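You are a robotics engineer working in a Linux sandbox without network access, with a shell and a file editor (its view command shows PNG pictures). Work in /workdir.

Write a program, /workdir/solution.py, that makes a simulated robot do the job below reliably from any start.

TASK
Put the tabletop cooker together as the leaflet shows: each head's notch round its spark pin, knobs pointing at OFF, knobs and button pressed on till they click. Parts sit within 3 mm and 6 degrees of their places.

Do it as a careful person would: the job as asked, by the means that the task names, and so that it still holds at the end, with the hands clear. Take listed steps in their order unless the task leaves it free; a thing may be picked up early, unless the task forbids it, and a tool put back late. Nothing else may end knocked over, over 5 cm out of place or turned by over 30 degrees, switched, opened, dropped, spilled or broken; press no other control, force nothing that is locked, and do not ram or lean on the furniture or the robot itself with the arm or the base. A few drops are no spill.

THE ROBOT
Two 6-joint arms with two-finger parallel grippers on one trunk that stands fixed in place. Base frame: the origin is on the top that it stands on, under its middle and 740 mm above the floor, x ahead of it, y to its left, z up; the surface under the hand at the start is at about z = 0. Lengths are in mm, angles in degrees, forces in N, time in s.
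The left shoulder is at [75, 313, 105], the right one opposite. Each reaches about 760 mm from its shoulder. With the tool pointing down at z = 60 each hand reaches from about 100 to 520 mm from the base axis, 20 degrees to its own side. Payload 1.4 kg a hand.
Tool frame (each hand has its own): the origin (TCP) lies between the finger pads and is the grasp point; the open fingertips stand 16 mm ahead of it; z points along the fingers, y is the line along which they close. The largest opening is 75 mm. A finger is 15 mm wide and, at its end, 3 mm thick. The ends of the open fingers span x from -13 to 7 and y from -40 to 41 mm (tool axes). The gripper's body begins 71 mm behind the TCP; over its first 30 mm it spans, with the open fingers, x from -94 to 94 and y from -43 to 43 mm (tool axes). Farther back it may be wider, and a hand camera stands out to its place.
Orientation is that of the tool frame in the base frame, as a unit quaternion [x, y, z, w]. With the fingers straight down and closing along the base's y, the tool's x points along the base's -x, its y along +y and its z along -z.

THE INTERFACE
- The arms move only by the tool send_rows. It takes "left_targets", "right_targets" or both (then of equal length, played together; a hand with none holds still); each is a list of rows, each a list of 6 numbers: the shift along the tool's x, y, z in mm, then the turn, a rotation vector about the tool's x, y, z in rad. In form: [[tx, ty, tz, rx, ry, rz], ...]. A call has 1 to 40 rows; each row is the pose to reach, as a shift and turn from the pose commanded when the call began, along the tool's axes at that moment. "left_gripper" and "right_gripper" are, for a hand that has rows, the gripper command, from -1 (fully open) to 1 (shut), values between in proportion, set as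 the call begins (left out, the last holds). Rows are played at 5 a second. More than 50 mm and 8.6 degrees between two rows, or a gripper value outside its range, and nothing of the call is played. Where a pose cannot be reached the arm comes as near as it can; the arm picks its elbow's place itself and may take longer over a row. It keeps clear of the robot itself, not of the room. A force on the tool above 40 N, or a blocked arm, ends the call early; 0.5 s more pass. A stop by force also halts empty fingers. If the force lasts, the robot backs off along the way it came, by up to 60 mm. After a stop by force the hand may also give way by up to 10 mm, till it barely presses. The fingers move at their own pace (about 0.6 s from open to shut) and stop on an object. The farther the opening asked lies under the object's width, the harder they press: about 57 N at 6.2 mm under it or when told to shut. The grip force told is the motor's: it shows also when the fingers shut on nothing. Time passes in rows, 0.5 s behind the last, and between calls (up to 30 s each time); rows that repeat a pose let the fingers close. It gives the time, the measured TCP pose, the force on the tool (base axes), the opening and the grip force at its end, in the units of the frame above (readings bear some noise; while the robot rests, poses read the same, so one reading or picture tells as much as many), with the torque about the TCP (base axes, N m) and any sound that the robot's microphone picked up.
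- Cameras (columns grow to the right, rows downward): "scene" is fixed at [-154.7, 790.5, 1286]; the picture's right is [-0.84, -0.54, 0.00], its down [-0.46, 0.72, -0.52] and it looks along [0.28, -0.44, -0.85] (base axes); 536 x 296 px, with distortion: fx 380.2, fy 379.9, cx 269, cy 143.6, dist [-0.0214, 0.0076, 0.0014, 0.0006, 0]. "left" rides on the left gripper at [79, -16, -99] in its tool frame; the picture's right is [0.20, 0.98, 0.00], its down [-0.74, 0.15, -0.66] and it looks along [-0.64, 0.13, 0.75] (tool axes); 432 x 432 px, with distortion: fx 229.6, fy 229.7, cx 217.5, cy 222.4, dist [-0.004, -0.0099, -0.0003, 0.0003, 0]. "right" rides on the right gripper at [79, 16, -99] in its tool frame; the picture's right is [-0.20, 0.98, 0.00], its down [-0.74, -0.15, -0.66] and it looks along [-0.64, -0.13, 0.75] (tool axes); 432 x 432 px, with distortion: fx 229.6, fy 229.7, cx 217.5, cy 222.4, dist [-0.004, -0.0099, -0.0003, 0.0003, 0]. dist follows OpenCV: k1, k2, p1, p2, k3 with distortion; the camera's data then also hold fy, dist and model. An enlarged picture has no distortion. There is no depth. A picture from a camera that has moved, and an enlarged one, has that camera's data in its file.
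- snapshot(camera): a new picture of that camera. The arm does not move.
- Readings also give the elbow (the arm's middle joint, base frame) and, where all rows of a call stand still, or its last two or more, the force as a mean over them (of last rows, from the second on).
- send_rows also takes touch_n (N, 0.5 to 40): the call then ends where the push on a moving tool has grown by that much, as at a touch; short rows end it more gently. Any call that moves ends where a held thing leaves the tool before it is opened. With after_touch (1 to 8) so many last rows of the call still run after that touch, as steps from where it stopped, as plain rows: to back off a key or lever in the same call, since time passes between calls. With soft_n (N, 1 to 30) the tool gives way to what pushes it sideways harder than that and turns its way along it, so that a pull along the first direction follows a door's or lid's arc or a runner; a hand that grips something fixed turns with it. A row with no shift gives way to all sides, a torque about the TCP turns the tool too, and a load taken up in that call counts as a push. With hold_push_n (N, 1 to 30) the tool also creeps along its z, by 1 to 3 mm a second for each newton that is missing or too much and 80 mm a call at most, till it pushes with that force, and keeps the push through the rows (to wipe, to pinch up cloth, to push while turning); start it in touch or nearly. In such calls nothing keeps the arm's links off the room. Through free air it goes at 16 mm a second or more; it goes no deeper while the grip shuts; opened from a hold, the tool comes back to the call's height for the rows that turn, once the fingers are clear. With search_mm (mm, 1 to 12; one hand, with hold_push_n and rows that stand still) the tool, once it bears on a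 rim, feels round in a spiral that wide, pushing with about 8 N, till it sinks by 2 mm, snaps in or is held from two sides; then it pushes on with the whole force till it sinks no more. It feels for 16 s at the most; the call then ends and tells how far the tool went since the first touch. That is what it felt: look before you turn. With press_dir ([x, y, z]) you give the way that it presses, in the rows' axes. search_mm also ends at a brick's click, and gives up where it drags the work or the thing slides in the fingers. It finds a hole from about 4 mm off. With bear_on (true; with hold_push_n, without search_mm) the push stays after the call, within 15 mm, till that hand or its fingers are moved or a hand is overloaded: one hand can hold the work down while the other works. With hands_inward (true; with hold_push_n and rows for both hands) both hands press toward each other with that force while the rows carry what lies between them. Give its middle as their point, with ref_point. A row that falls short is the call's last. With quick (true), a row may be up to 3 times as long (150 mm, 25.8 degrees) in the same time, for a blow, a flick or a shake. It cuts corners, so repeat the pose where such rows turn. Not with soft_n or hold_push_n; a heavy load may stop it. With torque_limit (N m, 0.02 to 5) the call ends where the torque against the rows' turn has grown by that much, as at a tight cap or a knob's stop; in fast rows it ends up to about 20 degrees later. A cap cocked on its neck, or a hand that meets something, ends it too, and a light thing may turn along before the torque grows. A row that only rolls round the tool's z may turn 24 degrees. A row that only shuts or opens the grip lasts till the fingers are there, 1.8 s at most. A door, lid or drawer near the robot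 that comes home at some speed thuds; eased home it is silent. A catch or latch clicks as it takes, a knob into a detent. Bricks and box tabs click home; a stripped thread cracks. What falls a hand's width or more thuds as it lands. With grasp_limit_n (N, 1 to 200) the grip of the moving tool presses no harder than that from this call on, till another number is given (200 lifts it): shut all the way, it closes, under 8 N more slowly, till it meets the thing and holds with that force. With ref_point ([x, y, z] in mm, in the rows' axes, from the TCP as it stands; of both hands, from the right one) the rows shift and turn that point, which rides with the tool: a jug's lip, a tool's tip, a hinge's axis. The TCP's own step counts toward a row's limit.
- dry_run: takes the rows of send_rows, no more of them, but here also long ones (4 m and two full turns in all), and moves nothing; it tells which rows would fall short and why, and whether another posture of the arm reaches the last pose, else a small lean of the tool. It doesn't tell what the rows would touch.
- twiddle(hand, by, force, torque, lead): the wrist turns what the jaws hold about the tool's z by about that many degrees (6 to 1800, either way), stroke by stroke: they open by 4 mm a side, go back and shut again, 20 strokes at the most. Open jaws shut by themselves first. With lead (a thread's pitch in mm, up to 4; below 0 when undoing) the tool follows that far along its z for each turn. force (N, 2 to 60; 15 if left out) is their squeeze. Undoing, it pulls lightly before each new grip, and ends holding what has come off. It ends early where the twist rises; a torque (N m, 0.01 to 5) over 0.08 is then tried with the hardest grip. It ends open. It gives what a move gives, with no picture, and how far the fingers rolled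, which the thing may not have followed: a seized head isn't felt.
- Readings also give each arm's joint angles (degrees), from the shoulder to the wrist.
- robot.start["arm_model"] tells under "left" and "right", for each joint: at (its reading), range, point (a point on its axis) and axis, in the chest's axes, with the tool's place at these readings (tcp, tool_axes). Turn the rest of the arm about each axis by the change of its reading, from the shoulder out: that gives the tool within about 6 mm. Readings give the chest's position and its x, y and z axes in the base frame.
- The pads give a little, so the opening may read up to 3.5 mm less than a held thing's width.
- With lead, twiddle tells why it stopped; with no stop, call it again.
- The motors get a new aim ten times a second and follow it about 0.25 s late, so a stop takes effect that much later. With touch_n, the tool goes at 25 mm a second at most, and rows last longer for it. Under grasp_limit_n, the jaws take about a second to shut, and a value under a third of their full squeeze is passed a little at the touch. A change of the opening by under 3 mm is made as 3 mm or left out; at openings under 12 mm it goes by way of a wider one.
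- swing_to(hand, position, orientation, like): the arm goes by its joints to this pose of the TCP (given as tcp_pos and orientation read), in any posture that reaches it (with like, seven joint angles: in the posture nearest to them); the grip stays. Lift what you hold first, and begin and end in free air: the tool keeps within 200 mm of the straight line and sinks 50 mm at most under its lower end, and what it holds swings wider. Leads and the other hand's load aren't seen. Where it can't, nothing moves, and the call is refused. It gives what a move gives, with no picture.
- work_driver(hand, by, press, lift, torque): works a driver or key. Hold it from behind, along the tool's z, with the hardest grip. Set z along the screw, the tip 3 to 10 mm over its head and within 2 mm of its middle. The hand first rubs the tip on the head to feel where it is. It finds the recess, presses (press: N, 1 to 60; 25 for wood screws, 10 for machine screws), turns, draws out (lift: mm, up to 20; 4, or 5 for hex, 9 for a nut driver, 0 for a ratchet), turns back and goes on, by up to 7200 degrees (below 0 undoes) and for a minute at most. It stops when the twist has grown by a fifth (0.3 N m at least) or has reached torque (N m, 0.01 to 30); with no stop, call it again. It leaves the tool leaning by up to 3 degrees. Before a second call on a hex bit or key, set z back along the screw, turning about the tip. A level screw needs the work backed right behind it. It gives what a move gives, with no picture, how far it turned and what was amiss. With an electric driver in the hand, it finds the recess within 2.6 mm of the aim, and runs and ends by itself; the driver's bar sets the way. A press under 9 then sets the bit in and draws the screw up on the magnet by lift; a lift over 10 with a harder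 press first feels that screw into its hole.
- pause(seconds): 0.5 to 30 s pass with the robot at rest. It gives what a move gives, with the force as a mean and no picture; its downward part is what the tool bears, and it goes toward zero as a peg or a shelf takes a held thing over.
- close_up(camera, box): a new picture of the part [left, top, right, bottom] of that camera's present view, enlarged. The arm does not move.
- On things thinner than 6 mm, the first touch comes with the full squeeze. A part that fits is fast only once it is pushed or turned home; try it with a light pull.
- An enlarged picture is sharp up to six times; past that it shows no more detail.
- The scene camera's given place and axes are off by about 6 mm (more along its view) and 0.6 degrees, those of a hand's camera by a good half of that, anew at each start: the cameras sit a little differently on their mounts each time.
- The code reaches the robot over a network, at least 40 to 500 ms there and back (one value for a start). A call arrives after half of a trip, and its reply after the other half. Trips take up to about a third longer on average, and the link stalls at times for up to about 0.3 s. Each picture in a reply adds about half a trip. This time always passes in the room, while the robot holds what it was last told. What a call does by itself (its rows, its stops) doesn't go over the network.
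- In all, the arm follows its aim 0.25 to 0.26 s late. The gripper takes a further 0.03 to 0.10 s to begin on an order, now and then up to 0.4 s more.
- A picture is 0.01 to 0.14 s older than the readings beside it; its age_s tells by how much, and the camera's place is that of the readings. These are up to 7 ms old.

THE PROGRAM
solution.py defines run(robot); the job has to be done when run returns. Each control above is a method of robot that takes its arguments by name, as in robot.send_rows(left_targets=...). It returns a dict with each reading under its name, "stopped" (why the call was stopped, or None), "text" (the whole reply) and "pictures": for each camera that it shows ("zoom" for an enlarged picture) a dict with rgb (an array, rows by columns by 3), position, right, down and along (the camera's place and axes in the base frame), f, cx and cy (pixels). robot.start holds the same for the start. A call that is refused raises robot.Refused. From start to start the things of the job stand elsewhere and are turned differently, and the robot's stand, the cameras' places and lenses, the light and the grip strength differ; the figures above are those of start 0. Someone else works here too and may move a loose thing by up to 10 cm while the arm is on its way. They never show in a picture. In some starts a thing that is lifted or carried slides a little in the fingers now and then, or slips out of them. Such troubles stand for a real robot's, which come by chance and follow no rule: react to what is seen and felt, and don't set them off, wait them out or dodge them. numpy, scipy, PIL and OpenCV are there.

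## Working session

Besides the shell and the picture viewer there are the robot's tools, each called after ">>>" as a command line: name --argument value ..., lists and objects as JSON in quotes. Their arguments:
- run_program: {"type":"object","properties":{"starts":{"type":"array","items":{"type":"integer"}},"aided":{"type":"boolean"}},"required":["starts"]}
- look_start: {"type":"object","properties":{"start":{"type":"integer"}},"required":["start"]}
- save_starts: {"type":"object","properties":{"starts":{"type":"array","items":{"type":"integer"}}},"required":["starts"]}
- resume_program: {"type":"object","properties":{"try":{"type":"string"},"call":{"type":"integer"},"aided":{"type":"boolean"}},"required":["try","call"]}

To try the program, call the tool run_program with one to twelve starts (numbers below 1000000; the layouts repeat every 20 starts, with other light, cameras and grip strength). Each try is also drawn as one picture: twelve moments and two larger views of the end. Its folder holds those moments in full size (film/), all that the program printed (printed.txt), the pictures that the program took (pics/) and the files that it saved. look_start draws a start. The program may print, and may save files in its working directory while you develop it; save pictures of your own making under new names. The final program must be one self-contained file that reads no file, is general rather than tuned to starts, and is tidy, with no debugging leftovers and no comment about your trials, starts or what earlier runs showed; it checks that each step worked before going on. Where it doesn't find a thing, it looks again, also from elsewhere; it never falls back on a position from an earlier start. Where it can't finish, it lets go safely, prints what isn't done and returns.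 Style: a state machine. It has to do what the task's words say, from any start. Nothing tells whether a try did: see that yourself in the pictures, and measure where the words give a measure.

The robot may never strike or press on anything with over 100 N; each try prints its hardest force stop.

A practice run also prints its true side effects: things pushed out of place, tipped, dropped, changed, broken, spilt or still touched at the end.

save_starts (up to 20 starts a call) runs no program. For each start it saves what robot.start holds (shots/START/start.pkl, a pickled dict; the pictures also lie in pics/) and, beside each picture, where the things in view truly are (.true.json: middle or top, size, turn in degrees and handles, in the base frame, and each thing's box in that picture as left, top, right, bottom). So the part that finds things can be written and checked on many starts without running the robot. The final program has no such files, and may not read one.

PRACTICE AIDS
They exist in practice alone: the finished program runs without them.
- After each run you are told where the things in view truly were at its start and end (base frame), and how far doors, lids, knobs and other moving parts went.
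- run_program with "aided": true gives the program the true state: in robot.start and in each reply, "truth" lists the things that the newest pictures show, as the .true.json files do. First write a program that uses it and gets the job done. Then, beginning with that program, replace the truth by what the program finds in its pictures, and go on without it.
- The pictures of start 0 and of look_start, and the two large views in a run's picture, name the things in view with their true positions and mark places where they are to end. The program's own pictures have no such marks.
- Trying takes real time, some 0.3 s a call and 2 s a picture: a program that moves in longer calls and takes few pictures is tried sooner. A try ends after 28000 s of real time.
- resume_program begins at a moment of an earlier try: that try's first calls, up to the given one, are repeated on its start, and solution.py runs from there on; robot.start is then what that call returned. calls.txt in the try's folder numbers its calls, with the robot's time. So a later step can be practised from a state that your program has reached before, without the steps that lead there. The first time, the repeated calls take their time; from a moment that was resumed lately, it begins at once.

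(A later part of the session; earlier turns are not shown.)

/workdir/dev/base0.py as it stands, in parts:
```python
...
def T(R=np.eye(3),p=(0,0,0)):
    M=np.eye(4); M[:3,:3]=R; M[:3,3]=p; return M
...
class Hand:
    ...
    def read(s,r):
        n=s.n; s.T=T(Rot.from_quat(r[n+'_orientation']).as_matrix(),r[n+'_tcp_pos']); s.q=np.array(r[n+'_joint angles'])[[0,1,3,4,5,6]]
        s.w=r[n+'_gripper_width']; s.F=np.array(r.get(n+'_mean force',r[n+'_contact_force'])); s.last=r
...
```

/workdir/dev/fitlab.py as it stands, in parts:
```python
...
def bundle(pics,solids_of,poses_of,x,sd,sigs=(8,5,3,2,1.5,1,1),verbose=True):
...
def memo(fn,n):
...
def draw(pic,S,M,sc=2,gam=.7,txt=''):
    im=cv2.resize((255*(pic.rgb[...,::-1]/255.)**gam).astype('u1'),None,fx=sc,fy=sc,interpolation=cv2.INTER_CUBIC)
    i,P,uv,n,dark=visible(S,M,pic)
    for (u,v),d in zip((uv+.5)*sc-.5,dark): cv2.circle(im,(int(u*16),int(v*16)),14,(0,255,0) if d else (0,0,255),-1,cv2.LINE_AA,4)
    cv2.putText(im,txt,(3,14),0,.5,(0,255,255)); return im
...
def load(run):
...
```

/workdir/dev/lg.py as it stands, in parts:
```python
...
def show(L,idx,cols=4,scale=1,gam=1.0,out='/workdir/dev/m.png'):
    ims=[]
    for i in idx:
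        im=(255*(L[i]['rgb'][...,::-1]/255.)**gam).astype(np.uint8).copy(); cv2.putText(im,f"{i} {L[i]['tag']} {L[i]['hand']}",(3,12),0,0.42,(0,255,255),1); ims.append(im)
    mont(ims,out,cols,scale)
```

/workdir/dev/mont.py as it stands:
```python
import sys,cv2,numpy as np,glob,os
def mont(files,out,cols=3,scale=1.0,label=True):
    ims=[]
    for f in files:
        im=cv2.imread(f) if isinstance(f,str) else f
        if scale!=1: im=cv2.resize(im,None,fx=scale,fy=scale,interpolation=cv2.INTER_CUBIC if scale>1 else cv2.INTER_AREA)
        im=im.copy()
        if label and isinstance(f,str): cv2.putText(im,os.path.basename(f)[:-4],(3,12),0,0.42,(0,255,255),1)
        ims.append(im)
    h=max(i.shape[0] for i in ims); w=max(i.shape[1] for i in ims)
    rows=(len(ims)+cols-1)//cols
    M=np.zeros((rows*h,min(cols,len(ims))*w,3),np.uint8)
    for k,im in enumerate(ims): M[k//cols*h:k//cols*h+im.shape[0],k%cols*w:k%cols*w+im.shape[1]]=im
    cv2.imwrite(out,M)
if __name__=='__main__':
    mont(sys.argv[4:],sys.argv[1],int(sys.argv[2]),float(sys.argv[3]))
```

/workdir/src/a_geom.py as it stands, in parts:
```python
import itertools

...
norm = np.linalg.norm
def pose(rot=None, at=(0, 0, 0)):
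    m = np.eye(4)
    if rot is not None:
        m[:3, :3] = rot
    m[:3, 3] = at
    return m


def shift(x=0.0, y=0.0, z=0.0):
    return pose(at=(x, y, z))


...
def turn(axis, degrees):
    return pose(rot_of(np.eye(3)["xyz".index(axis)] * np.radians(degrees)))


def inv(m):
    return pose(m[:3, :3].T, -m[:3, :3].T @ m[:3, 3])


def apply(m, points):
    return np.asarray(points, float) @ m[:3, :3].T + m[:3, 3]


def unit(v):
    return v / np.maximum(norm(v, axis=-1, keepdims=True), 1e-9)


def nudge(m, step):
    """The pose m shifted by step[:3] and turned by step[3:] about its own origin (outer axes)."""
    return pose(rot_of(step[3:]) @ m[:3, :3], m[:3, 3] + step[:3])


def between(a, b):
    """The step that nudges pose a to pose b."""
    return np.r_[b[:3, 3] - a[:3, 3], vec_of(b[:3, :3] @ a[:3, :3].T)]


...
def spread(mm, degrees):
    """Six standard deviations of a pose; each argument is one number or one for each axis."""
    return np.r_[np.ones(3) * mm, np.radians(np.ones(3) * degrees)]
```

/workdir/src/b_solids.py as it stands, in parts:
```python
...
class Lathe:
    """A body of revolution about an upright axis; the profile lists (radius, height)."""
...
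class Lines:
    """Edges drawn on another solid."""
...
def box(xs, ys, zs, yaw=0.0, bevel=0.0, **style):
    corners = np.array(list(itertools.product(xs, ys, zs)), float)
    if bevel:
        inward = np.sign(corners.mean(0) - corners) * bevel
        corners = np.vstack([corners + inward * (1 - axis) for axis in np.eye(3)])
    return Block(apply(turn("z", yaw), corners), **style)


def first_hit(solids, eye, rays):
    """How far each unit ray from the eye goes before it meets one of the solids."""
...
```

View /workdir/dev/m.png

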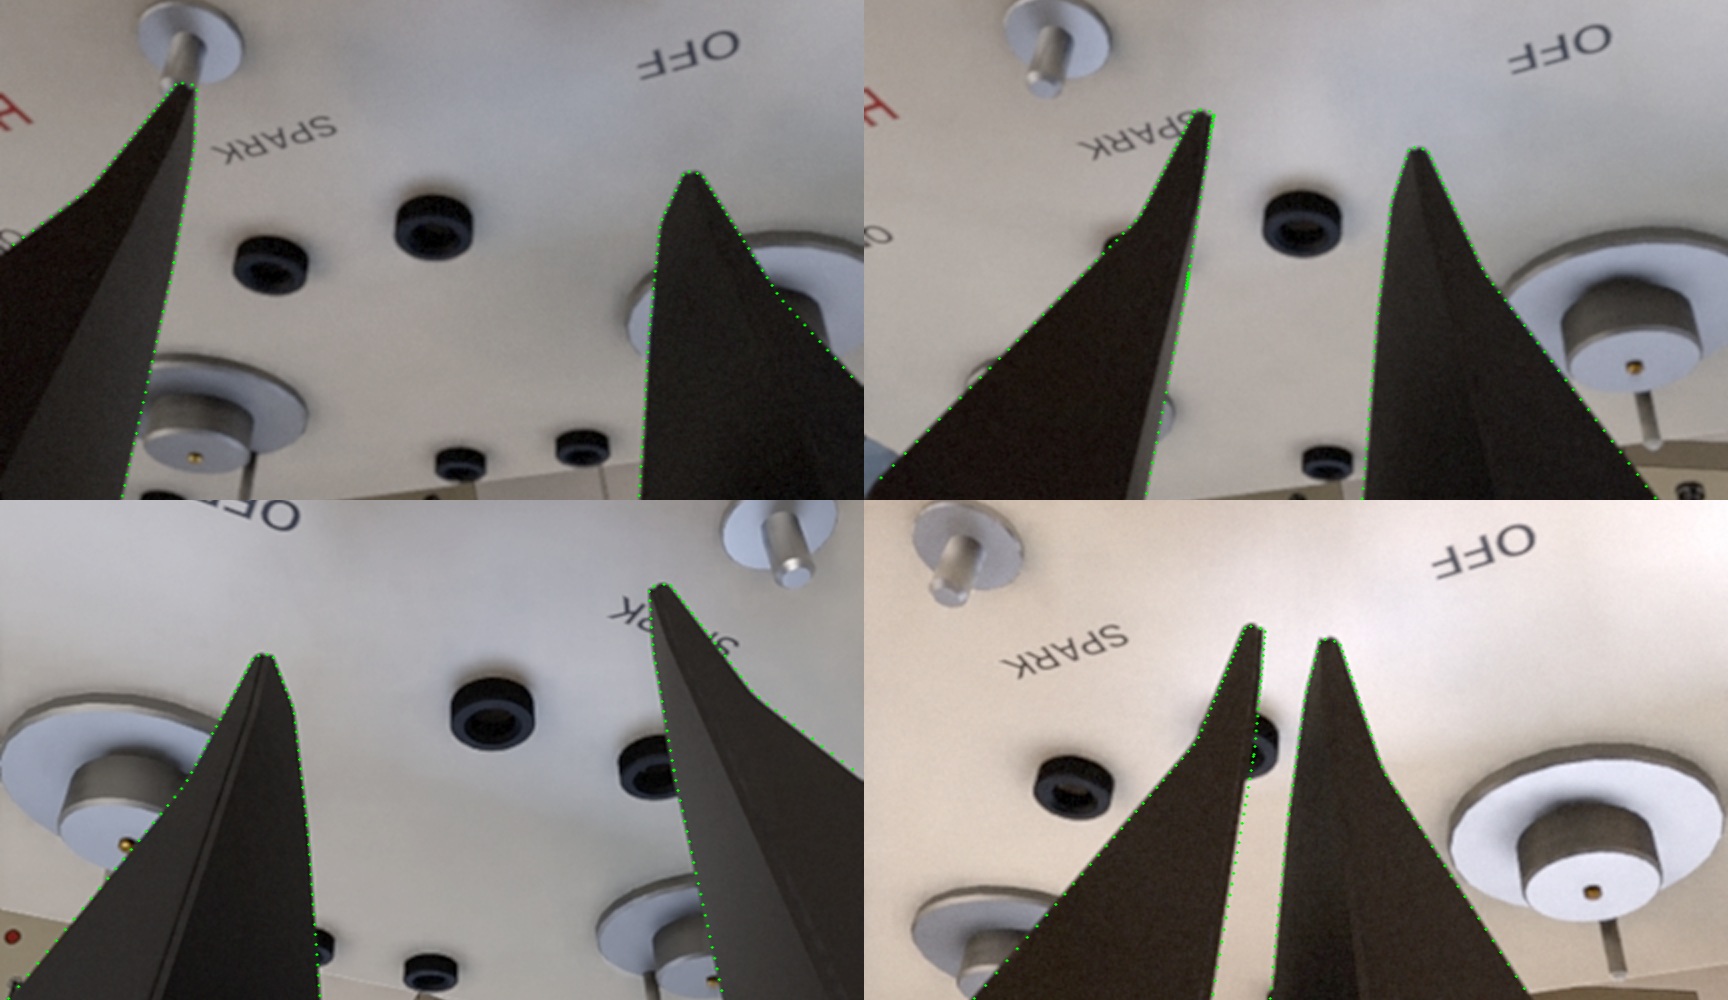

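```bash
cd /workdir; cat > src/d_vision.py <<'E'
# ---------------------------------------------------------------- fitting models to pictures


class View:
    """A picture, the pose of its camera, and the pixels that the camera's own hand covers."""

    def __init__(self, picture, camera, own=()):
        self.rgb, self.camera = picture["rgb"], camera
        self.focal = np.array([picture["f"], picture.get("fy", picture["f"])])
        self.centre = np.array([picture["cx"], picture["cy"]]) - 0.5
        self.dist = picture.get("dist")
        self.size = np.array(self.rgb.shape[1::-1])
        self.tone = cv2.GaussianBlur(self.rgb.astype(np.float32), (0, 0), 0.7)
        self.grain = max(0.8, float(np.median(norm(self.tone[2:] - self.tone[:-2], axis=2))) / 3)
        covered = np.zeros(self.rgb.shape[:2], np.uint8)
        for corners in own:
            outline = cv2.convexHull(self.project(corners).round().astype(np.int32))
            cv2.fillConvexPoly(covered, outline, 1)
        rim = 2 * int(2 + self.focal[0] / 200) + 1
        self.covered = cv2.dilate(covered, np.ones((rim, rim), np.uint8)) > 0

    def project(self, points):
        p = (np.asarray(points, float) - self.camera[:3, 3]) @ self.camera[:3, :3]
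        xy = p[..., :2] / np.maximum(p[..., 2:], 1.0)
        if self.dist is not None:
            k1, k2, p1, p2 = self.dist[:4]
            x, y = xy[..., 0], xy[..., 1]
            r2 = np.minimum(x * x + y * y, 2.5)
            xy = xy * (1 + k1 * r2 + k2 * r2 * r2)[..., None] + np.stack(
                [2 * p1 * x * y + p2 * (r2 + 2 * x * x), p1 * (r2 + 2 * y * y) + 2 * p2 * x * y], -1)
        return xy * self.focal + self.centre

    def shows(self, uv):
        inside = ((uv > 3) & (uv < self.size - 4)).all(-1)
        at = np.clip(uv, 0, self.size - 1).astype(int)
        return inside & ~self.covered[at[..., 1], at[..., 0]]

    def colours(self, uv):
        uv = np.clip(uv, -1, self.size).astype(np.float32)
        return cv2.remap(self.tone, uv[..., 0], uv[..., 1], cv2.INTER_CUBIC,
                         borderMode=cv2.BORDER_REPLICATE).reshape(uv.shape[:-1] + (3,))

    def scale(self, point):
        """Pixels to the mm at a point."""
        return self.focal[0] / max((point - self.camera[:3, 3]) @ self.camera[:3, 2], 20.0)


class Outline:
    """The edge points of a model that a view should show. Of dark solids, only the silhouette."""

    def __init__(self, view, solids, where, others=()):
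        eye = apply(inv(where), view.camera[:3, 3])
        edges = [solid.edges(eye) for solid in solids]
        points, tangents = (np.vstack(part) for part in zip(*edges))
        dark = np.concatenate([np.full(len(e[0]), s.dark) for e, s in zip(edges, solids)])
        keep = view.shows(view.project(apply(where, points)))
        points, tangents, dark = points[keep], tangents[keep], dark[keep]

        reach = norm(points - eye, axis=1)
        side = unit(np.cross(points - eye, tangents))
        rays = [unit(points - eye + side * s) for s in (0.04, -0.04)]
        black = [first_hit([s for s in solids if s.dark], eye, r) for r in rays]
        light = [first_hit([s for s in solids if not s.dark], eye, r) for r in rays]
        keep = np.minimum(black, light).max(0) > reach - 0.4
        keep &= ~dark | (np.isinf(black[0]) != np.isinf(black[1]))
        side[np.isinf(black[1])] *= -1
        for (blockers, at), aside in itertools.product(others, (-1.5, 1.5)):
            to = inv(at) @ where
            origin = apply(to, eye)
            rays = unit(apply(to, points + side * aside) - origin)
            black = first_hit([s for s in blockers if s.dark], origin, rays)
            light = first_hit([s for s in blockers if not s.dark], origin, rays)
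            keep &= (np.minimum(black, light) > reach - 3) & (~dark | np.isinf(black))

        self.view, self.points, self.dark = view, points[keep], dark[keep]
        self.uv = view.project(apply(where, self.points))
        along = unit(view.project(apply(where, self.points + 0.1 * tangents[keep])) - self.uv)
        outward = view.project(apply(where, self.points + 0.1 * side[keep])) - self.uv
        self.normals = np.c_[along[:, 1], -along[:, 0]]
        self.normals *= np.sign((outward * self.normals).sum(1))[:, None]

    def offsets(self, sigma):
        """How far along its normal each point's edge lies in the picture, and how clear it is."""
        steps = np.arange(-int(3 * sigma + 3), int(3 * sigma + 3) + 0.1, 0.5)
        line = self.uv[:, None] + self.normals[:, None] * steps[:, None]
        along = np.c_[-self.normals[:, 1], self.normals[:, 0]][:, None]
        profile = sum(self.view.colours(line + along * k) for k in (-1.2, 0, 1.2)) / 3
        slope = profile[:, 2:] - profile[:, :-2]
        slope = np.where(self.dark[:, None], np.maximum(slope.mean(2), 0), norm(slope, axis=2) / 1.73)
        before, peak, after = slope[:, :-2], slope[:, 1:-1], slope[:, 2:]
        place = steps[2:-2] + 0.25 * (before - after) / np.minimum(before - 2 * peak + after, -1e-6)
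        merit = peak ** np.where(self.dark, 1.0, 0.5)[:, None]
        merit *= np.exp(-0.5 * np.clip(place / sigma, -9, 9) ** 2)
        merit[(peak <= before) | (peak < after) | (peak < 1.5 * self.view.grain)] = 0
        best = np.arange(len(merit)), merit.argmax(1)
        found = merit[best] > 0
        return np.where(found, place[best], 0), found * np.minimum(1, peak[best] / (5 * self.view.grain))

    def best_slide(self, reach):
        """The shift in pixels, within the reach, that lays the outline best on the picture's edges."""
        shrink = max(1.0, reach / 22)
        span = int(np.ceil(reach / shrink))
        small = cv2.resize(self.view.tone, None, fx=1 / shrink, fy=1 / shrink, interpolation=cv2.INTER_AREA)
        small = np.log(cv2.GaussianBlur(small, (0, 0), 0.9) + 15)
        free = cv2.resize(1 - self.view.covered.astype(np.uint8), small.shape[1::-1], interpolation=cv2.INTER_NEAREST)
        free = cv2.erode(free, np.ones((3, 3), np.uint8))[..., None]
        gx, gy = (np.pad(cv2.Sobel(small, -1, *order) * free / 8, ((span, span + 2), (span, span + 2), (0, 0)))
                  for order in ((1, 0), (0, 1)))
        total = np.zeros((2 * span + 1, 2 * span + 1))
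        stride = 1 + len(self.uv) // 250
        for (u, v), normal, dark in zip(((self.uv[::stride] + 0.5) / shrink).astype(int),
                                        self.normals[::stride], self.dark[::stride]):
            window = np.s_[v:v + 2 * span + 1, u:u + 2 * span + 1]
            across = gx[window] * normal[0] + gy[window] * normal[1]
            along = abs(gx[window] * normal[1] - gy[window] * normal[0]).mean(2)
            across = across.mean(2) if dark else abs(across).mean(2)
            total += across / (abs(across) + 2 * along + (0.1 if dark else 0.03))
        v, u = np.unravel_index(total.argmax(), total.shape)
        return np.array([u - span, v - span]) * shrink


Fit = collections.namedtuple("Fit", "pose support count doubt")


def slide(view, solids, where, reach, others=()):
    """The pose shifted across the view, by at most reach mm, to where the model matches best."""
    outline = Outline(view, solids, where, others)
    if len(outline.uv) < 10:
        return where
    scale = view.scale(apply(where, outline.points.mean(0)))
    return shift(*view.camera[:3, :2] @ outline.best_slide(reach * scale) / scale) @ where


def fit(views, solids, start, leeway, others=(), prior=None, blur=(2.0, 1.3, 0.8, 0.5, 0.3, 0.2, 0.2)):
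    """Refine a model's pose against the edges in the views.

    leeway gives the standard deviations about the prior pose, blur the mm within which edges are
    sought in each round. The result tells the share of the outline that lies on edges (support),
    the number of outline points and the covariance of the pose (doubt).
    """
    where, prior = start, start if prior is None else prior
    for mm in blur:
        hessian = np.diag(leeway ** -2.0)
        pull = hessian @ between(where, prior)
        hits = count = 0
        for view in views:
            outline = Outline(view, solids, where, others)
            if len(outline.uv) < 6:
                continue
            scale = view.scale(apply(where, outline.points.mean(0)))
            sigma = max(1.0, mm * scale)
            offset, clear = outline.offsets(sigma)
            moved = [view.project(apply(nudge(where, step), outline.points)) for step in np.eye(6) * 1e-4]
            jacobian = ((moved - outline.uv) * outline.normals).sum(2).T / 1e-4
            weight = clear / (1 + (offset / (0.6 * sigma)) ** 2) ** 2 / (0.8 * sigma) ** 2
            hessian += jacobian.T @ (jacobian * weight[:, None])
            pull += jacobian.T @ (weight * offset)
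            hits += clear[abs(offset) < max(0.8, 0.25 * scale)].sum()
            count += len(offset)
        where = nudge(where, np.linalg.solve(hessian, pull))
    return Fit(where, hits / max(count, 1), count, np.linalg.inv(hessian))


E
sed -i 's/^import itertools/import collections\nimport itertools/' src/a_geom.py
cd dev; cat > fit_parts.py <<'E'
from fitlab import *
import json
exec(open('/workdir/src/d_vision.py').read())
def drip(R,H,ri,t,w,c): return [Lathe([(R,0),(R,H),(R-w,H),(R-w,t),(ri+c,t),(ri,t-c),(ri,0)],count=72)]
def head(R,H,h,rc,rb,c,c2,nx,ny):
    e=np.sqrt((R-c)**2-ny**2)
    return [Lathe([(R,0),(R,h-c),(R-c,h),(rc,h),(rc,H-c2),(rc-c2,H),(rb,H),(rb,0)],notch=(20,ny),plain=(7,)),Lines([[(e,ny,h),(nx,ny,h)],[(nx,ny,h),(nx,-ny,h)],[(nx,-ny,h),(e,-ny,h)]],1)]
def flame(R,H,ri,c,c2): return [Lathe([(R,c),(R,H-c),(R-c,H),(ri+c2,H),(ri,H-c2),(ri,c2)])]
def lid(R,H,h,c,rs): return [Lathe([(0,0),(rs,0),(rs,h),(R-c,h),(R,h+c),(R,H-c),(R-c,H),(0,H)],dark=True,count=72)]
def button(R,H,c,rd): return [Lathe([(R,0),(R,H-c),(R-c,H),(rd,H),(0,H)],count=36)]
def knob(R,H,h,x0,x1,w,b,c,mx,mw): return [Lathe([(0,0),(R-c,0),(R,c),(R,h-c),(R-c,h),(0,h)],dark=True),box((x0,x1),(-w,w),(h-1,H),bevel=b,dark=True,pitch=1.5),Lines([[(x1-2,mw,H),(mx,mw,H)],[(mx,mw,H),(mx,-mw,H)],[(mx,-mw,H),(x1-2,-mw,H)]],1)]
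def support(a,H,w,z0,z1,lr,pw,px,pz,b,lc):
    S=[]
    for y in(0,90,180,270):
        k=dict(yaw=y,dark=True,bevel=b)
        S+=[box((a-w,a+w),(-a-w,a+w),(z0,z1),**k),box((a-w,a+w),(-pw,pw),(z0,H),**k),box((px,a+w),(-pw,pw),(pz,H),**k),Lathe([(0,0),(lr-lc,0),(lr,lc),(lr,z0+1),(0,z0+1)],apply(turn('z',y),[a,a,0])[:2],12,True)]
    return S
P={'drip ring':(drip,[53,11,31.5,1.5,2,.5]),'burner head':(head,[28,20,12,15,10.5,.8,1,22,5]),'flame ring':(flame,[22.5,14,16.5,.5,.8]),'burner lid':(lid,[26,12,6,1,15]),'spark button':(button,[10,18,1,8]),
 'cooker knob':(knob,[16.5,27,12,-16,19.5,5.5,1.2,.6,9,1.1]),'pan support':(support,[58,46,3,20,28,3.6,2.5,28,38,.6,1])}
def truth(s):
    return [t for c in('scene','left','right') for t in json.load(open(f'/workdir/shots/{s}/pics/000_{c}.true.json'))['things']]
if __name__=='__main__':
  allp=[(run,p) for run in('004_start1','004_start4','005_start19','005_start2') for p in load(run) if p.dist is None and p.d['tag'] in sys.argv[1:]]
  ims=[]
  for name in sys.argv[1:]:
    fn,v0=P[name]; S=fn(*v0); pics=[];W0=[]
    for run,p in allp:
        if p.d['tag']!=name: continue
        t=min([t for t in truth(int(run.split('start')[1])) if t['name']==name],key=lambda t:norm(np.array(t['centre'])-p.d['T'][:3,3]))
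        if t['tilt']>5: continue
        W=shift(*t['centre'])@turn('z',t['yaw']+90)@shift(z=-t['size'][2]/2)
        v=View(p.d,p.C); v.covered=p.mask
        fs=[fit([v],S,slide(v,S,W@turn('z',a),25),spread(15,4),blur=(3,2,2,1.3,.8,.5,.3,.3)) for a in((-4,0,4) if name=='pan support' else (0,))]; f=max(fs,key=lambda f:f.support)
        print(run,name,'%.2f'%f.support,f.count,between(W,f.pose)*[1,1,1,57,57,57])
        if f.support>.25: pics.append(p); W0.append(f.pose)
    n=len(v0); so=memo(fn,n); sd=np.ones(n)*2; sd[0]=1e-3; sd[1]=.02
    po=lambda x:[inv(p.C)@nudge(W,x[n+6*k:n+6*k+6]) for k,(p,W) in enumerate(zip(pics,W0))]
    x,e,sc=bundle(pics,so,po,np.r_[v0,np.zeros(6*len(W0))],np.r_[sd,np.tile(spread(8,2),len(W0))],(6,5,4,4,3,3,2,2,1.5,1,1),False)
    print(name,dict(zip(fn.__code__.co_varnames,x[:n].round(2).tolist())),np.array(sc))
    o=np.argsort(sc)[::-1]
    for i in o[[0,len(o)//2]]: ims.append(draw(pics[i],so(x),po(x)[i],1.33))
  mont(ims,'m.png',3)
E
export OMP_NUM_THREADS=1; time python3 fit_parts.py 'drip ring' 'burner head' 'flame ring' | cut -c1-250
```

```text
004_start1 drip ring 0.31 391 [-2.72 -3.97 -0.56  0.82  0.29 -0.  ]
004_start1 drip ring 0.48 392 [-2.09 -4.43  3.01 -0.76  1.32  0.  ]
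004_start1 drip ring 0.27 420 [ 9.32  8.28  2.15  4.61 -2.65  0.  ]
004_start1 drip ring 0.53 387 [ 5.95  4.22 -0.5   2.74 -2.36  0.  ]
004_start4 drip ring 0.45 381 [-9.53  2.76 -0.4   6.19 -5.39  0.01]
004_start4 drip ring 0.53 406 [-7.14  1.08  0.73 -0.09  0.96  0.  ]
005_start19 drip ring 0.45 414 [-3.92  7.41 -0.96  2.49  0.64 -0.  ]
005_start19 drip ring 0.48 413 [ 9.36  4.79  0.28 -0.09 -0.55  0.  ]
005_start2 drip ring 0.39 413 [-4.71  3.63  4.    2.62 -2.84  0.  ]
005_start2 drip ring 0.49 409 [-2.36  2.27  3.33  2.15  2.45 -0.  ]
005_start2 drip ring 0.47 413 [ 1.67  3.79 -3.85  0.06 -1.61 -0.  ]
005_start2 drip ring 0.60 414 [-3.29 -0.98 -3.99  0.34  0.38  0.  ]
drip ring {'R': 53.0, 'H': 10.96, 'ri': 31.22, 't': 0.13, 'w': 1.36, 'c': -0.0} [0.49 0.75 0.63 0.7  0.77 0.77 0.76 0.79 0.62 0.76 0.75 0.81]
004_start1 burner head 0.35 312 [-5.3  -0.46  4.85 -2.86 -0.64 -0.98]
004_start1 burner head 0.40 312 [-2.96  7.32  5.03  2.11 -1.7  -3.08]
004_start4 burner head 0.41 312 [-2.18 -0.82  7.23 -0.14 -0.56  2.13]
004_start4 burner head 0.38 312 [-10.92  -1.63   7.68  -1.31   1.51   0.03]
005_start19 burner head 0.35 280 [-6.71  3.26  2.55  0.07  1.84  0.07]
005_start19 burner head 0.25 312 [ -3.91   1.75 -10.03  -0.3    2.2    0.68]
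005_start19 burner head 0.42 312 [-8.07  3.14  0.78  1.9   0.94  0.91]
005_start19 burner head 0.41 257 [-6.64  3.41 -5.84  1.13  3.1   0.  ]
005_start19 burner head 0.49 262 [-7.66 11.07  7.45  1.38  2.56 -0.63]
005_start19 burner head 0.24 313 [-3.48  7.73 -4.66 -0.96  0.92 -2.06]
005_start19 burner head 0.25 312 [-6.02  5.33 -5.42 -0.35  1.48 -0.06]
005_start19 burner head 0.39 257 [-9.01  5.76  1.04  0.99  1.37 -0.  ]
005_start2 burner head 0.33 298 [-1.04 -0.52 10.07  3.66 -1.53  0.53]
005_start2 burner head 0.25 314 [1.38 2.06 2.06 3.05 0.9  1.4 ]
005_start2 burner head 0.38 310 [-0.43 -3.54  8.09  5.19 -2.34  0.34]
005_start2 burner head 0.37 257 [-7.35 -3.    8.62 -0.45  1.78 -0.88]
005_start2 burner head 0.40 289 [ 4.63 -0.51  2.16  0.58 -3.66  1.15]
005_start2 burner head 0.39 314 [ 0.87  1.44  0.84  1.19 -2.91  1.4 ]
005_start2 burner head 0.37 312 [ 2.84  2.19  1.07  2.42 -2.47  1.33]
005_start2 burner head 0.44 257 [ 1.38  1.98 -1.47  0.26  1.07 -0.  ]
burner head {'R': 28.0, 'H': 20.0, 'h': 12.9, 'rc': 15.56, 'rb': 11.53, 'c': -0.01, 'c2': 0.01, 'nx': 22.23, 'ny': 5.62} [0.61 0.82 0.85 0.61 0.75 0.28 0.81 0.82 0.8  0.79 0.57 0.82 0.79 0.84 0.83 0.85 0.76]
004_start1 flame ring 0.29 240 [-6.76 -0.3   0.06  2.27  0.05 -0.  ]
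004_start1 flame ring 0.56 243 [-8.63 -1.07  8.55  0.2  -0.03 -0.  ]
004_start1 flame ring 0.77 242 [-3.95 13.77  3.98  4.01 -1.35  0.01]
004_start1 flame ring 0.57 244 [-3.81  9.32  2.24  4.53 -1.4   0.  ]
004_start4 flame ring 0.58 244 [-0.74 -3.99 10.75  1.14 -0.64  0.  ]
004_start4 flame ring 0.60 243 [-3.64 -0.23  7.22 -0.32  0.61 -0.  ]
004_start4 flame ring 0.32 242 [-6.9  -3.55 -5.47 -3.54  1.62 -0.  ]
flame ring {'R': 22.5, 'H': 14.0, 'ri': 17.16, 'c': 0.0, 'c2': 0.82} [0.28 0.89 0.81 0.88 0.8  0.9  0.33]
real	0m14.836s
user	0m13.472s
sys	0m1.236s
```

View /workdir/dev/m.png

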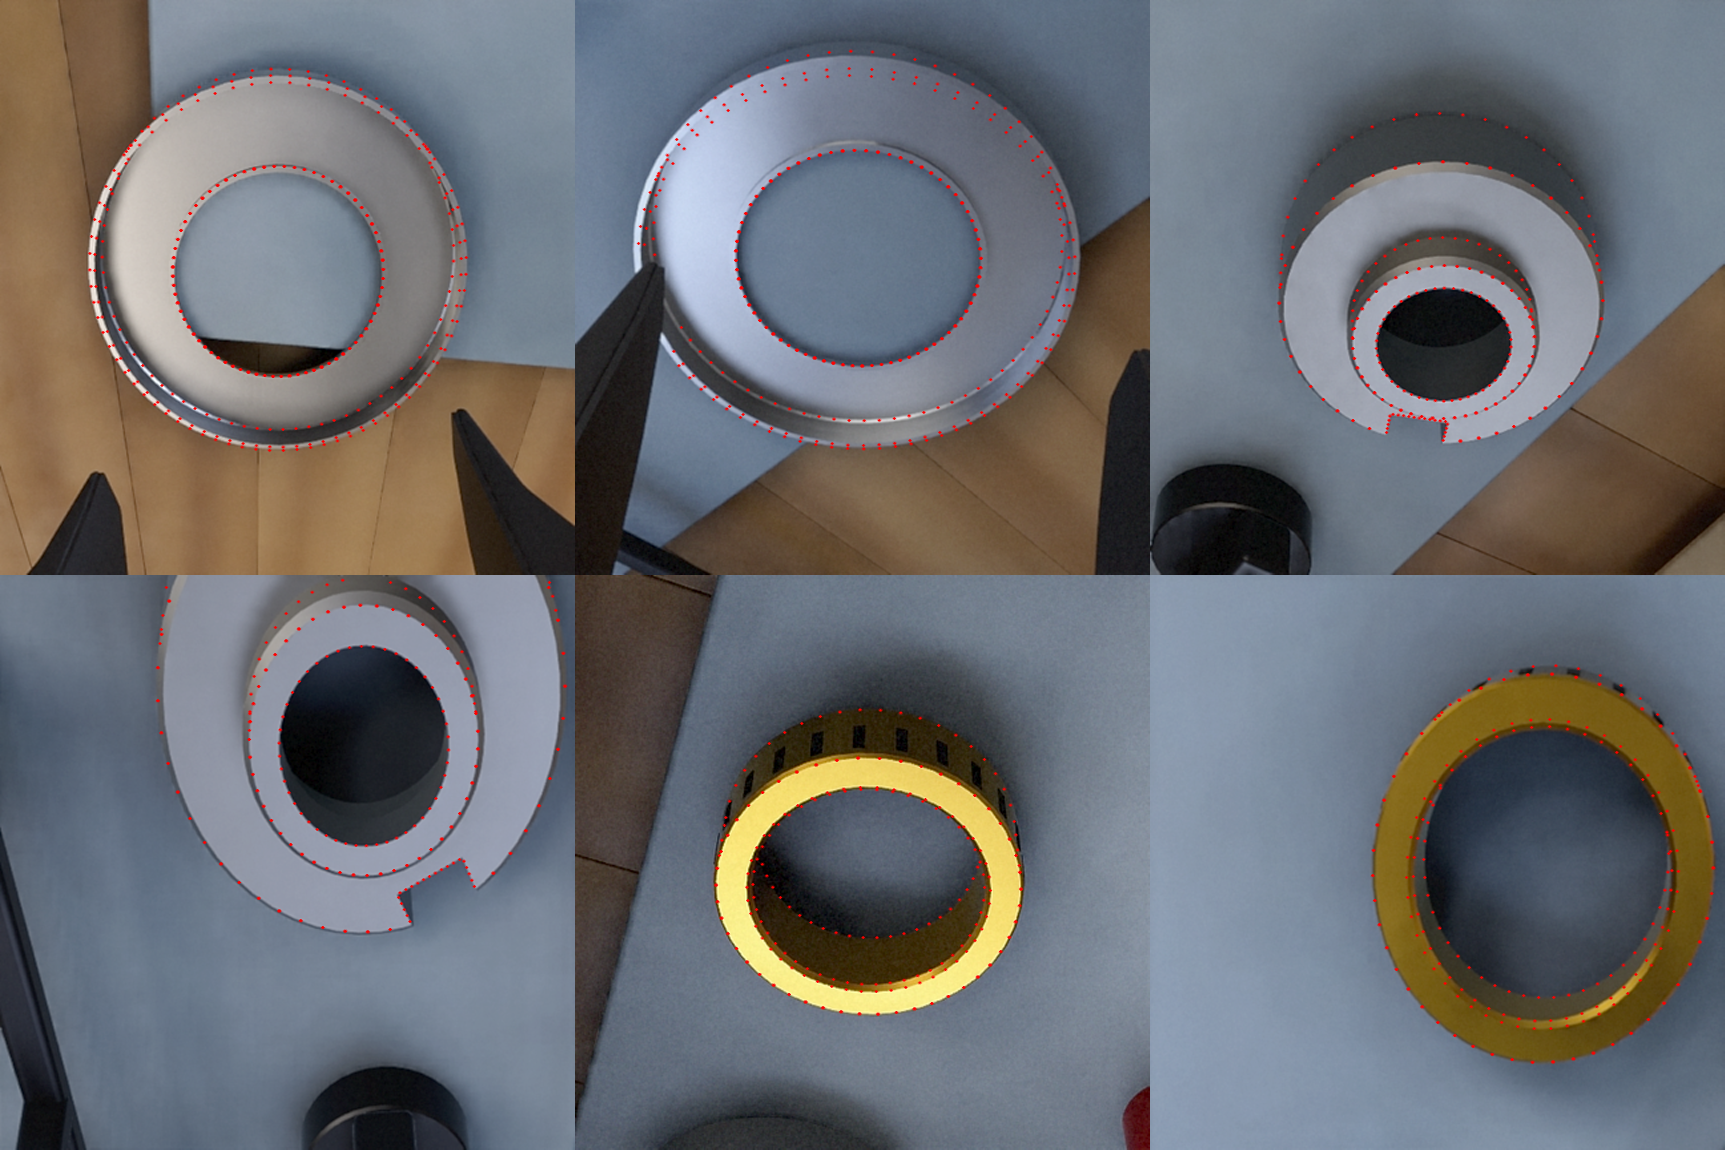

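```bash
cd /workdir; python3 - <<'E'
s=open('src/d_vision.py').read()
a=s.index("    def offsets(self"); b=s.index("    def best_slide")
s=s[:a]+'''    def crossings(self, reach, most=6):
        """For each point, where edges cross its normal within the reach, and how clear they are."""
        steps = np.arange(-int(reach + 3), int(reach + 3) + 0.1, 0.5)
        line = self.uv[:, None] + self.normals[:, None] * steps[:, None]
        along = np.c_[-self.normals[:, 1], self.normals[:, 0]][:, None]
        profile = sum(self.view.colours(line + along * k) for k in (-2.4, -0.8, 0.8, 2.4)) / 4
        slope = profile[:, 2:] - profile[:, :-2]
        slope = np.where(self.dark[:, None], np.maximum(slope.mean(2), 0), norm(slope, axis=2) / 1.73)
        before, peak, after = slope[:, :-2], slope[:, 1:-1], slope[:, 2:]
        place = steps[2:-2] + 0.25 * (before - after) / np.minimum(before - 2 * peak + after, -1e-6)
        peak = np.where((peak > before) & (peak >= after), peak, 0)
        order = np.argsort(-peak, axis=1)[:, :most]
        peak, place = np.take_along_axis(peak, order, 1), np.take_along_axis(place, order, 1)
        faint = np.maximum(3 * self.view.grain, peak[:, :1] * np.where(self.dark, 0.3, 0.06)[:, None])
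        return np.where(peak > 0, place, 0), peak ** 2 / (peak ** 2 + faint ** 2)

'''+s[b:]
a=s.index("def fit(views")
s=s[:a]+'''def fit(views, solids, start, leeway, others=(), prior=None, blur=(2.5, 1.0, 0.4)):
    """Refine a model's pose against the edges in the views.

    leeway gives the standard deviations about the prior pose. Each round scatters many guesses by
    its blur (mm), pulls each onto the nearest edges and keeps the best. The result tells the share
    of the outline that lies on edges (support), its number of points and the pose's covariance.
    """
    result = Fit(start, 0.0, 0, np.diag(leeway ** 2))
    prior, stiffness = start if prior is None else prior, np.diag(leeway ** -2.0)
    scatter = np.random.default_rng(0).normal(size=(40, 6)) * np.linspace(0, 0.7, 40)[:, None]
    for mm in blur:
        where, rows = result.pose, []
        for view in views:
            outline = Outline(view, solids, where, others)
            if len(outline.uv) >= 6:
                scale = view.scale(apply(where, outline.points.mean(0)))
                fine = max(0.55, 0.11 * scale)
                place, clear = outline.crossings(3 * mm * scale)
                moved = [view.project(apply(nudge(where, step), outline.points)) for step in np.eye(6) * 1e-4]
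                jacobian = ((moved - outline.uv) * outline.normals).sum(2).T / 1e-4
                rows.append((jacobian / fine, place / fine, clear, np.full(len(place), max(1.0, mm * scale / fine))))
        if not rows:
            return result._replace(support=0.0, count=0)
        jacobian, place, clear, coarse = (np.concatenate(part) for part in zip(*rows))
        place, clear, back = place.T.astype(np.float32), clear.T.astype(np.float32), between(where, prior)
        products = (jacobian[:, :, None] * jacobian[:, None]).reshape(-1, 36)
        reach = np.linalg.inv((coarse ** -2 @ products).reshape(6, 6) / len(coarse) + stiffness / 2)
        steps = scatter @ np.linalg.cholesky((reach + reach.T) / 2).T
        for share in (0.6, 0.45, 0.3, 0.2, 0.12, 0.0, 0.0):
            width = np.maximum(1.2, share * coarse).astype(np.float32)
            miss = (place[:, None] - (steps @ jacobian.T).astype(np.float32)) / width
            weight = clear[:, None] / (1 + miss * miss) ** 2 / width ** 2
            hessian = (weight.sum(0) @ products).reshape(-1, 6, 6) + stiffness
            pull = (weight * place[:, None]).sum(0) @ jacobian + stiffness @ back
            steps = np.linalg.solve(hessian, pull[..., None])[..., 0]
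        hits = (clear[:, None] / (1 + (miss / 1.2) ** 4)).max(0).sum(1)
        best = np.argmax(hits - (((steps - back) / leeway) ** 2).sum(1))
        result = Fit(nudge(where, steps[best]), hits[best] / len(coarse), len(coarse), np.linalg.inv(hessian[best]))
    return result


'''
s=s.replace("max(0.8, float(np.median(norm(self.tone[2:] - self.tone[:-2], axis=2))) / 3)","max(0.5, float(np.median(norm(self.tone[2:] - self.tone[:-2], axis=2))) / 4)")
open('src/d_vision.py','w').write(s)
s=open('dev/fit_parts.py').read()
s=s.replace("blur=(3,2,2,1.3,.8,.5,.3,.3)","blur=(3,2,1,.5)").replace("(6,5,4,4,3,3,2,2,1.5,1,1)","SIG").replace("        print(run,name,'%.2f'%f.support,f.count,between(W,f.pose)*[1,1,1,57,57,57])\n","        print('%.2f'%f.support,end=' ')\n").replace("f.support>.25","f.support>.35")
s=s.replace("    n=len(v0);","    SIG=(6,5,4,4,3,3,2,2,1.5,1,1) if S[0].dark else (1.5,)*5+(1,)*6\n    n=len(v0);")
s=s.replace("[28,20,12,15,10.5,.8,1,22,5]","[28,20,13,16.3,11.5,.8,1,22.2,5.6]").replace("[22.5,14,16.5,.5,.8]","[22.5,14,17,.4,1]").replace("[53,11,31.5,1.5,2,.5]","[53,11,32,2.5,2,1]")
open('dev/fit_parts.py','w').write(s)
E
cd dev; export OMP_NUM_THREADS=1; time python3 fit_parts.py 'drip ring' 'burner head' 'flame ring' 'burner lid' | cut -c1-350;  python3 fit_parts.py 'spark button' 'cooker knob' 'pan support' | cut -c1-350
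```

```text
0.49 0.45 0.40 0.49 0.48 0.54 0.51 0.52 0.42 0.51 0.55 0.56 drip ring {'R': 53.0, 'H': 10.98, 'ri': 31.84, 't': 2.3, 'w': 1.51, 'c': 1.35} [0.63 0.58 0.53 0.68 0.56 0.75 0.65 0.74 0.54 0.66 0.72 0.77]
0.59 0.62 0.67 0.67 0.64 0.56 0.57 0.56 0.78 0.61 0.63 0.62 0.66 0.58 0.59 0.63 0.69 0.65 0.64 0.62 burner head {'R': 28.0, 'H': 19.97, 'h': 14.18, 'rc': 16.42, 'rb': 11.45, 'c': 0.97, 'c2': 0.97, 'nx': 21.34, 'ny': 5.54} [0.92 0.91 0.94 0.91 0.97 0.91 0.92 0.93 0.98 0.95 0.93 0.95 0.97 0.94 0.94 0.93 0.95 0.92 0.93 0.92]
0.67 0.66 0.65 0.63 0.71 0.67 0.70 flame ring {'R': 22.5, 'H': 13.94, 'ri': 16.92, 'c': 0.48, 'c2': 0.78} [0.89 0.87 0.87 0.84 0.95 0.92 0.96]
0.91 0.76 0.83 0.81 0.82 0.79 0.83 0.84 burner lid {'R': 26.0, 'H': 12.0, 'h': 6.72, 'c': 1.91, 'rs': 15.0} [1.   1.   1.   0.99 1.   1.   1.   1.  ]
0.79 0.81 0.76 0.82 spark button {'R': 10.0, 'H': 18.0, 'c': 1.19, 'rd': 7.98} [0.95 0.94 0.95 0.98]
0.47 0.63 0.57 0.61 0.56 0.54 0.54 0.46 0.51 0.47 0.44 0.44 0.70 0.54 0.51 0.52 cooker knob {'R': 16.5, 'H': 26.99, 'h': 14.36, 'x0': -16.7, 'x1': 18.61, 'w': 5.39, 'b': 1.63, 'c': 1.73, 'mx': 9.39, 'mw': 1.21} [0.69 0.68 0.72 0.89 0.77 0.69 0.79 0.55 0.74 0.46 0.49 0.5  0.83 0.73 0.72 0.63]
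0.12 0.55 0.53 0.47 0.37 0.46 0.46 0.46 0.55 0.44 0.52 0.50 0.53 0.42 0.46 0.52 0.58 pan support {'a': 58.0, 'H': 46.0, 'w': 3.69, 'z0': 16.48, 'z1': 24.01, 'lr': 3.77, 'pw': 2.85, 'px': 30.24, 'pz': 36.42, 'b': 0.82, 'lc': 1.91} [0.48 0.99 0.98 0.99 1.   0.99 0.98 0.99 0.98 0.93 0.98 0.94 0.34 0.96 0.93 0.98]
real	0m15.607s
user	0m14.428s
sys	0m1.163s
```

View /workdir/dev/m.png

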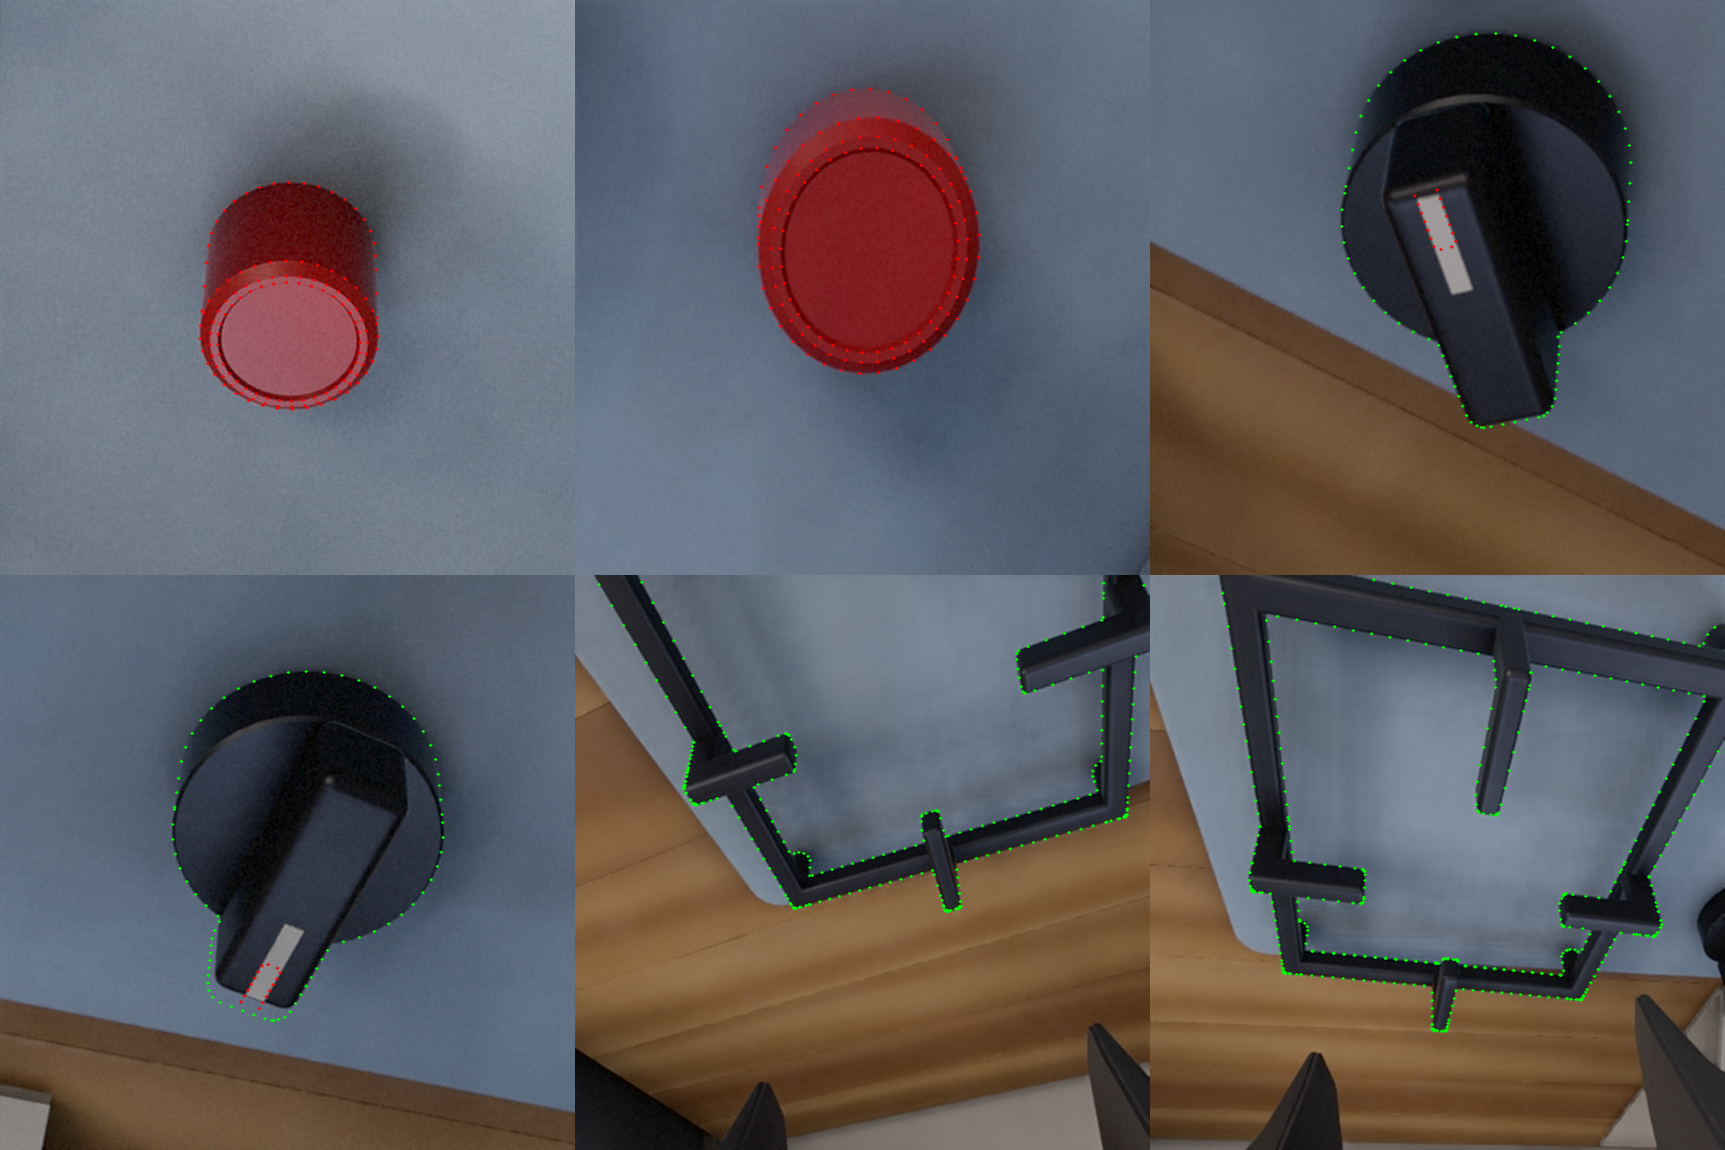

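```bash
cd /workdir/dev; export OMP_NUM_THREADS=1; sed -i 's/\[16.5,27,12,-16,19.5,5.5,1.2,.6,9,1.1\]/[16.5,27,14,-16.5,16.5,5.4,1.2,.8,4.5,1.2]/; s/(x1-2,/(x1-1,/g; s/sd\[1\]=.02/sd[1]=.02 if name!="cooker knob" else 2/' fit_parts.py;  python3 fit_parts.py 'cooker knob' | cut -c1-350; python3 - <<'E'
from fitlab import *
L=[p for r in ('005_start19','005_start2','004_start4') for p in load(r) if p.dist is None]
cl=cv2.createCLAHE(4,(3,3))
def st(p): return cv2.resize(cv2.cvtColor(cl.apply(cv2.cvtColor(p.rgb,cv2.COLOR_RGB2GRAY)),cv2.COLOR_GRAY2BGR),None,fx=1.3,fy=1.3,interpolation=cv2.INTER_CUBIC)
D=[p for p in L if p.d['tag']=='drip ring']; K=[p for p in L if p.d['tag']=='cooker knob']
mont([st(D[i]) for i in(0,3,9,11)]+[st(K[3]),st(K[1])],'m.png',3)
E
```

```text
0.78 0.87 0.70 0.78 0.60 0.84 0.75 0.73 0.72 0.70 0.65 0.59 0.78 0.75 0.72 0.66 cooker knob {'R': 16.5, 'H': 25.25, 'h': 12.06, 'x0': -16.71, 'x1': 16.74, 'w': 5.4, 'b': 1.47, 'c': 0.58, 'mx': 3.56, 'mw': 1.21} [0.93 0.88 0.88 0.96 0.87 0.83 0.94 0.91 0.87 0.82 0.84 0.73 0.92 0.99 0.98 0.89]
```

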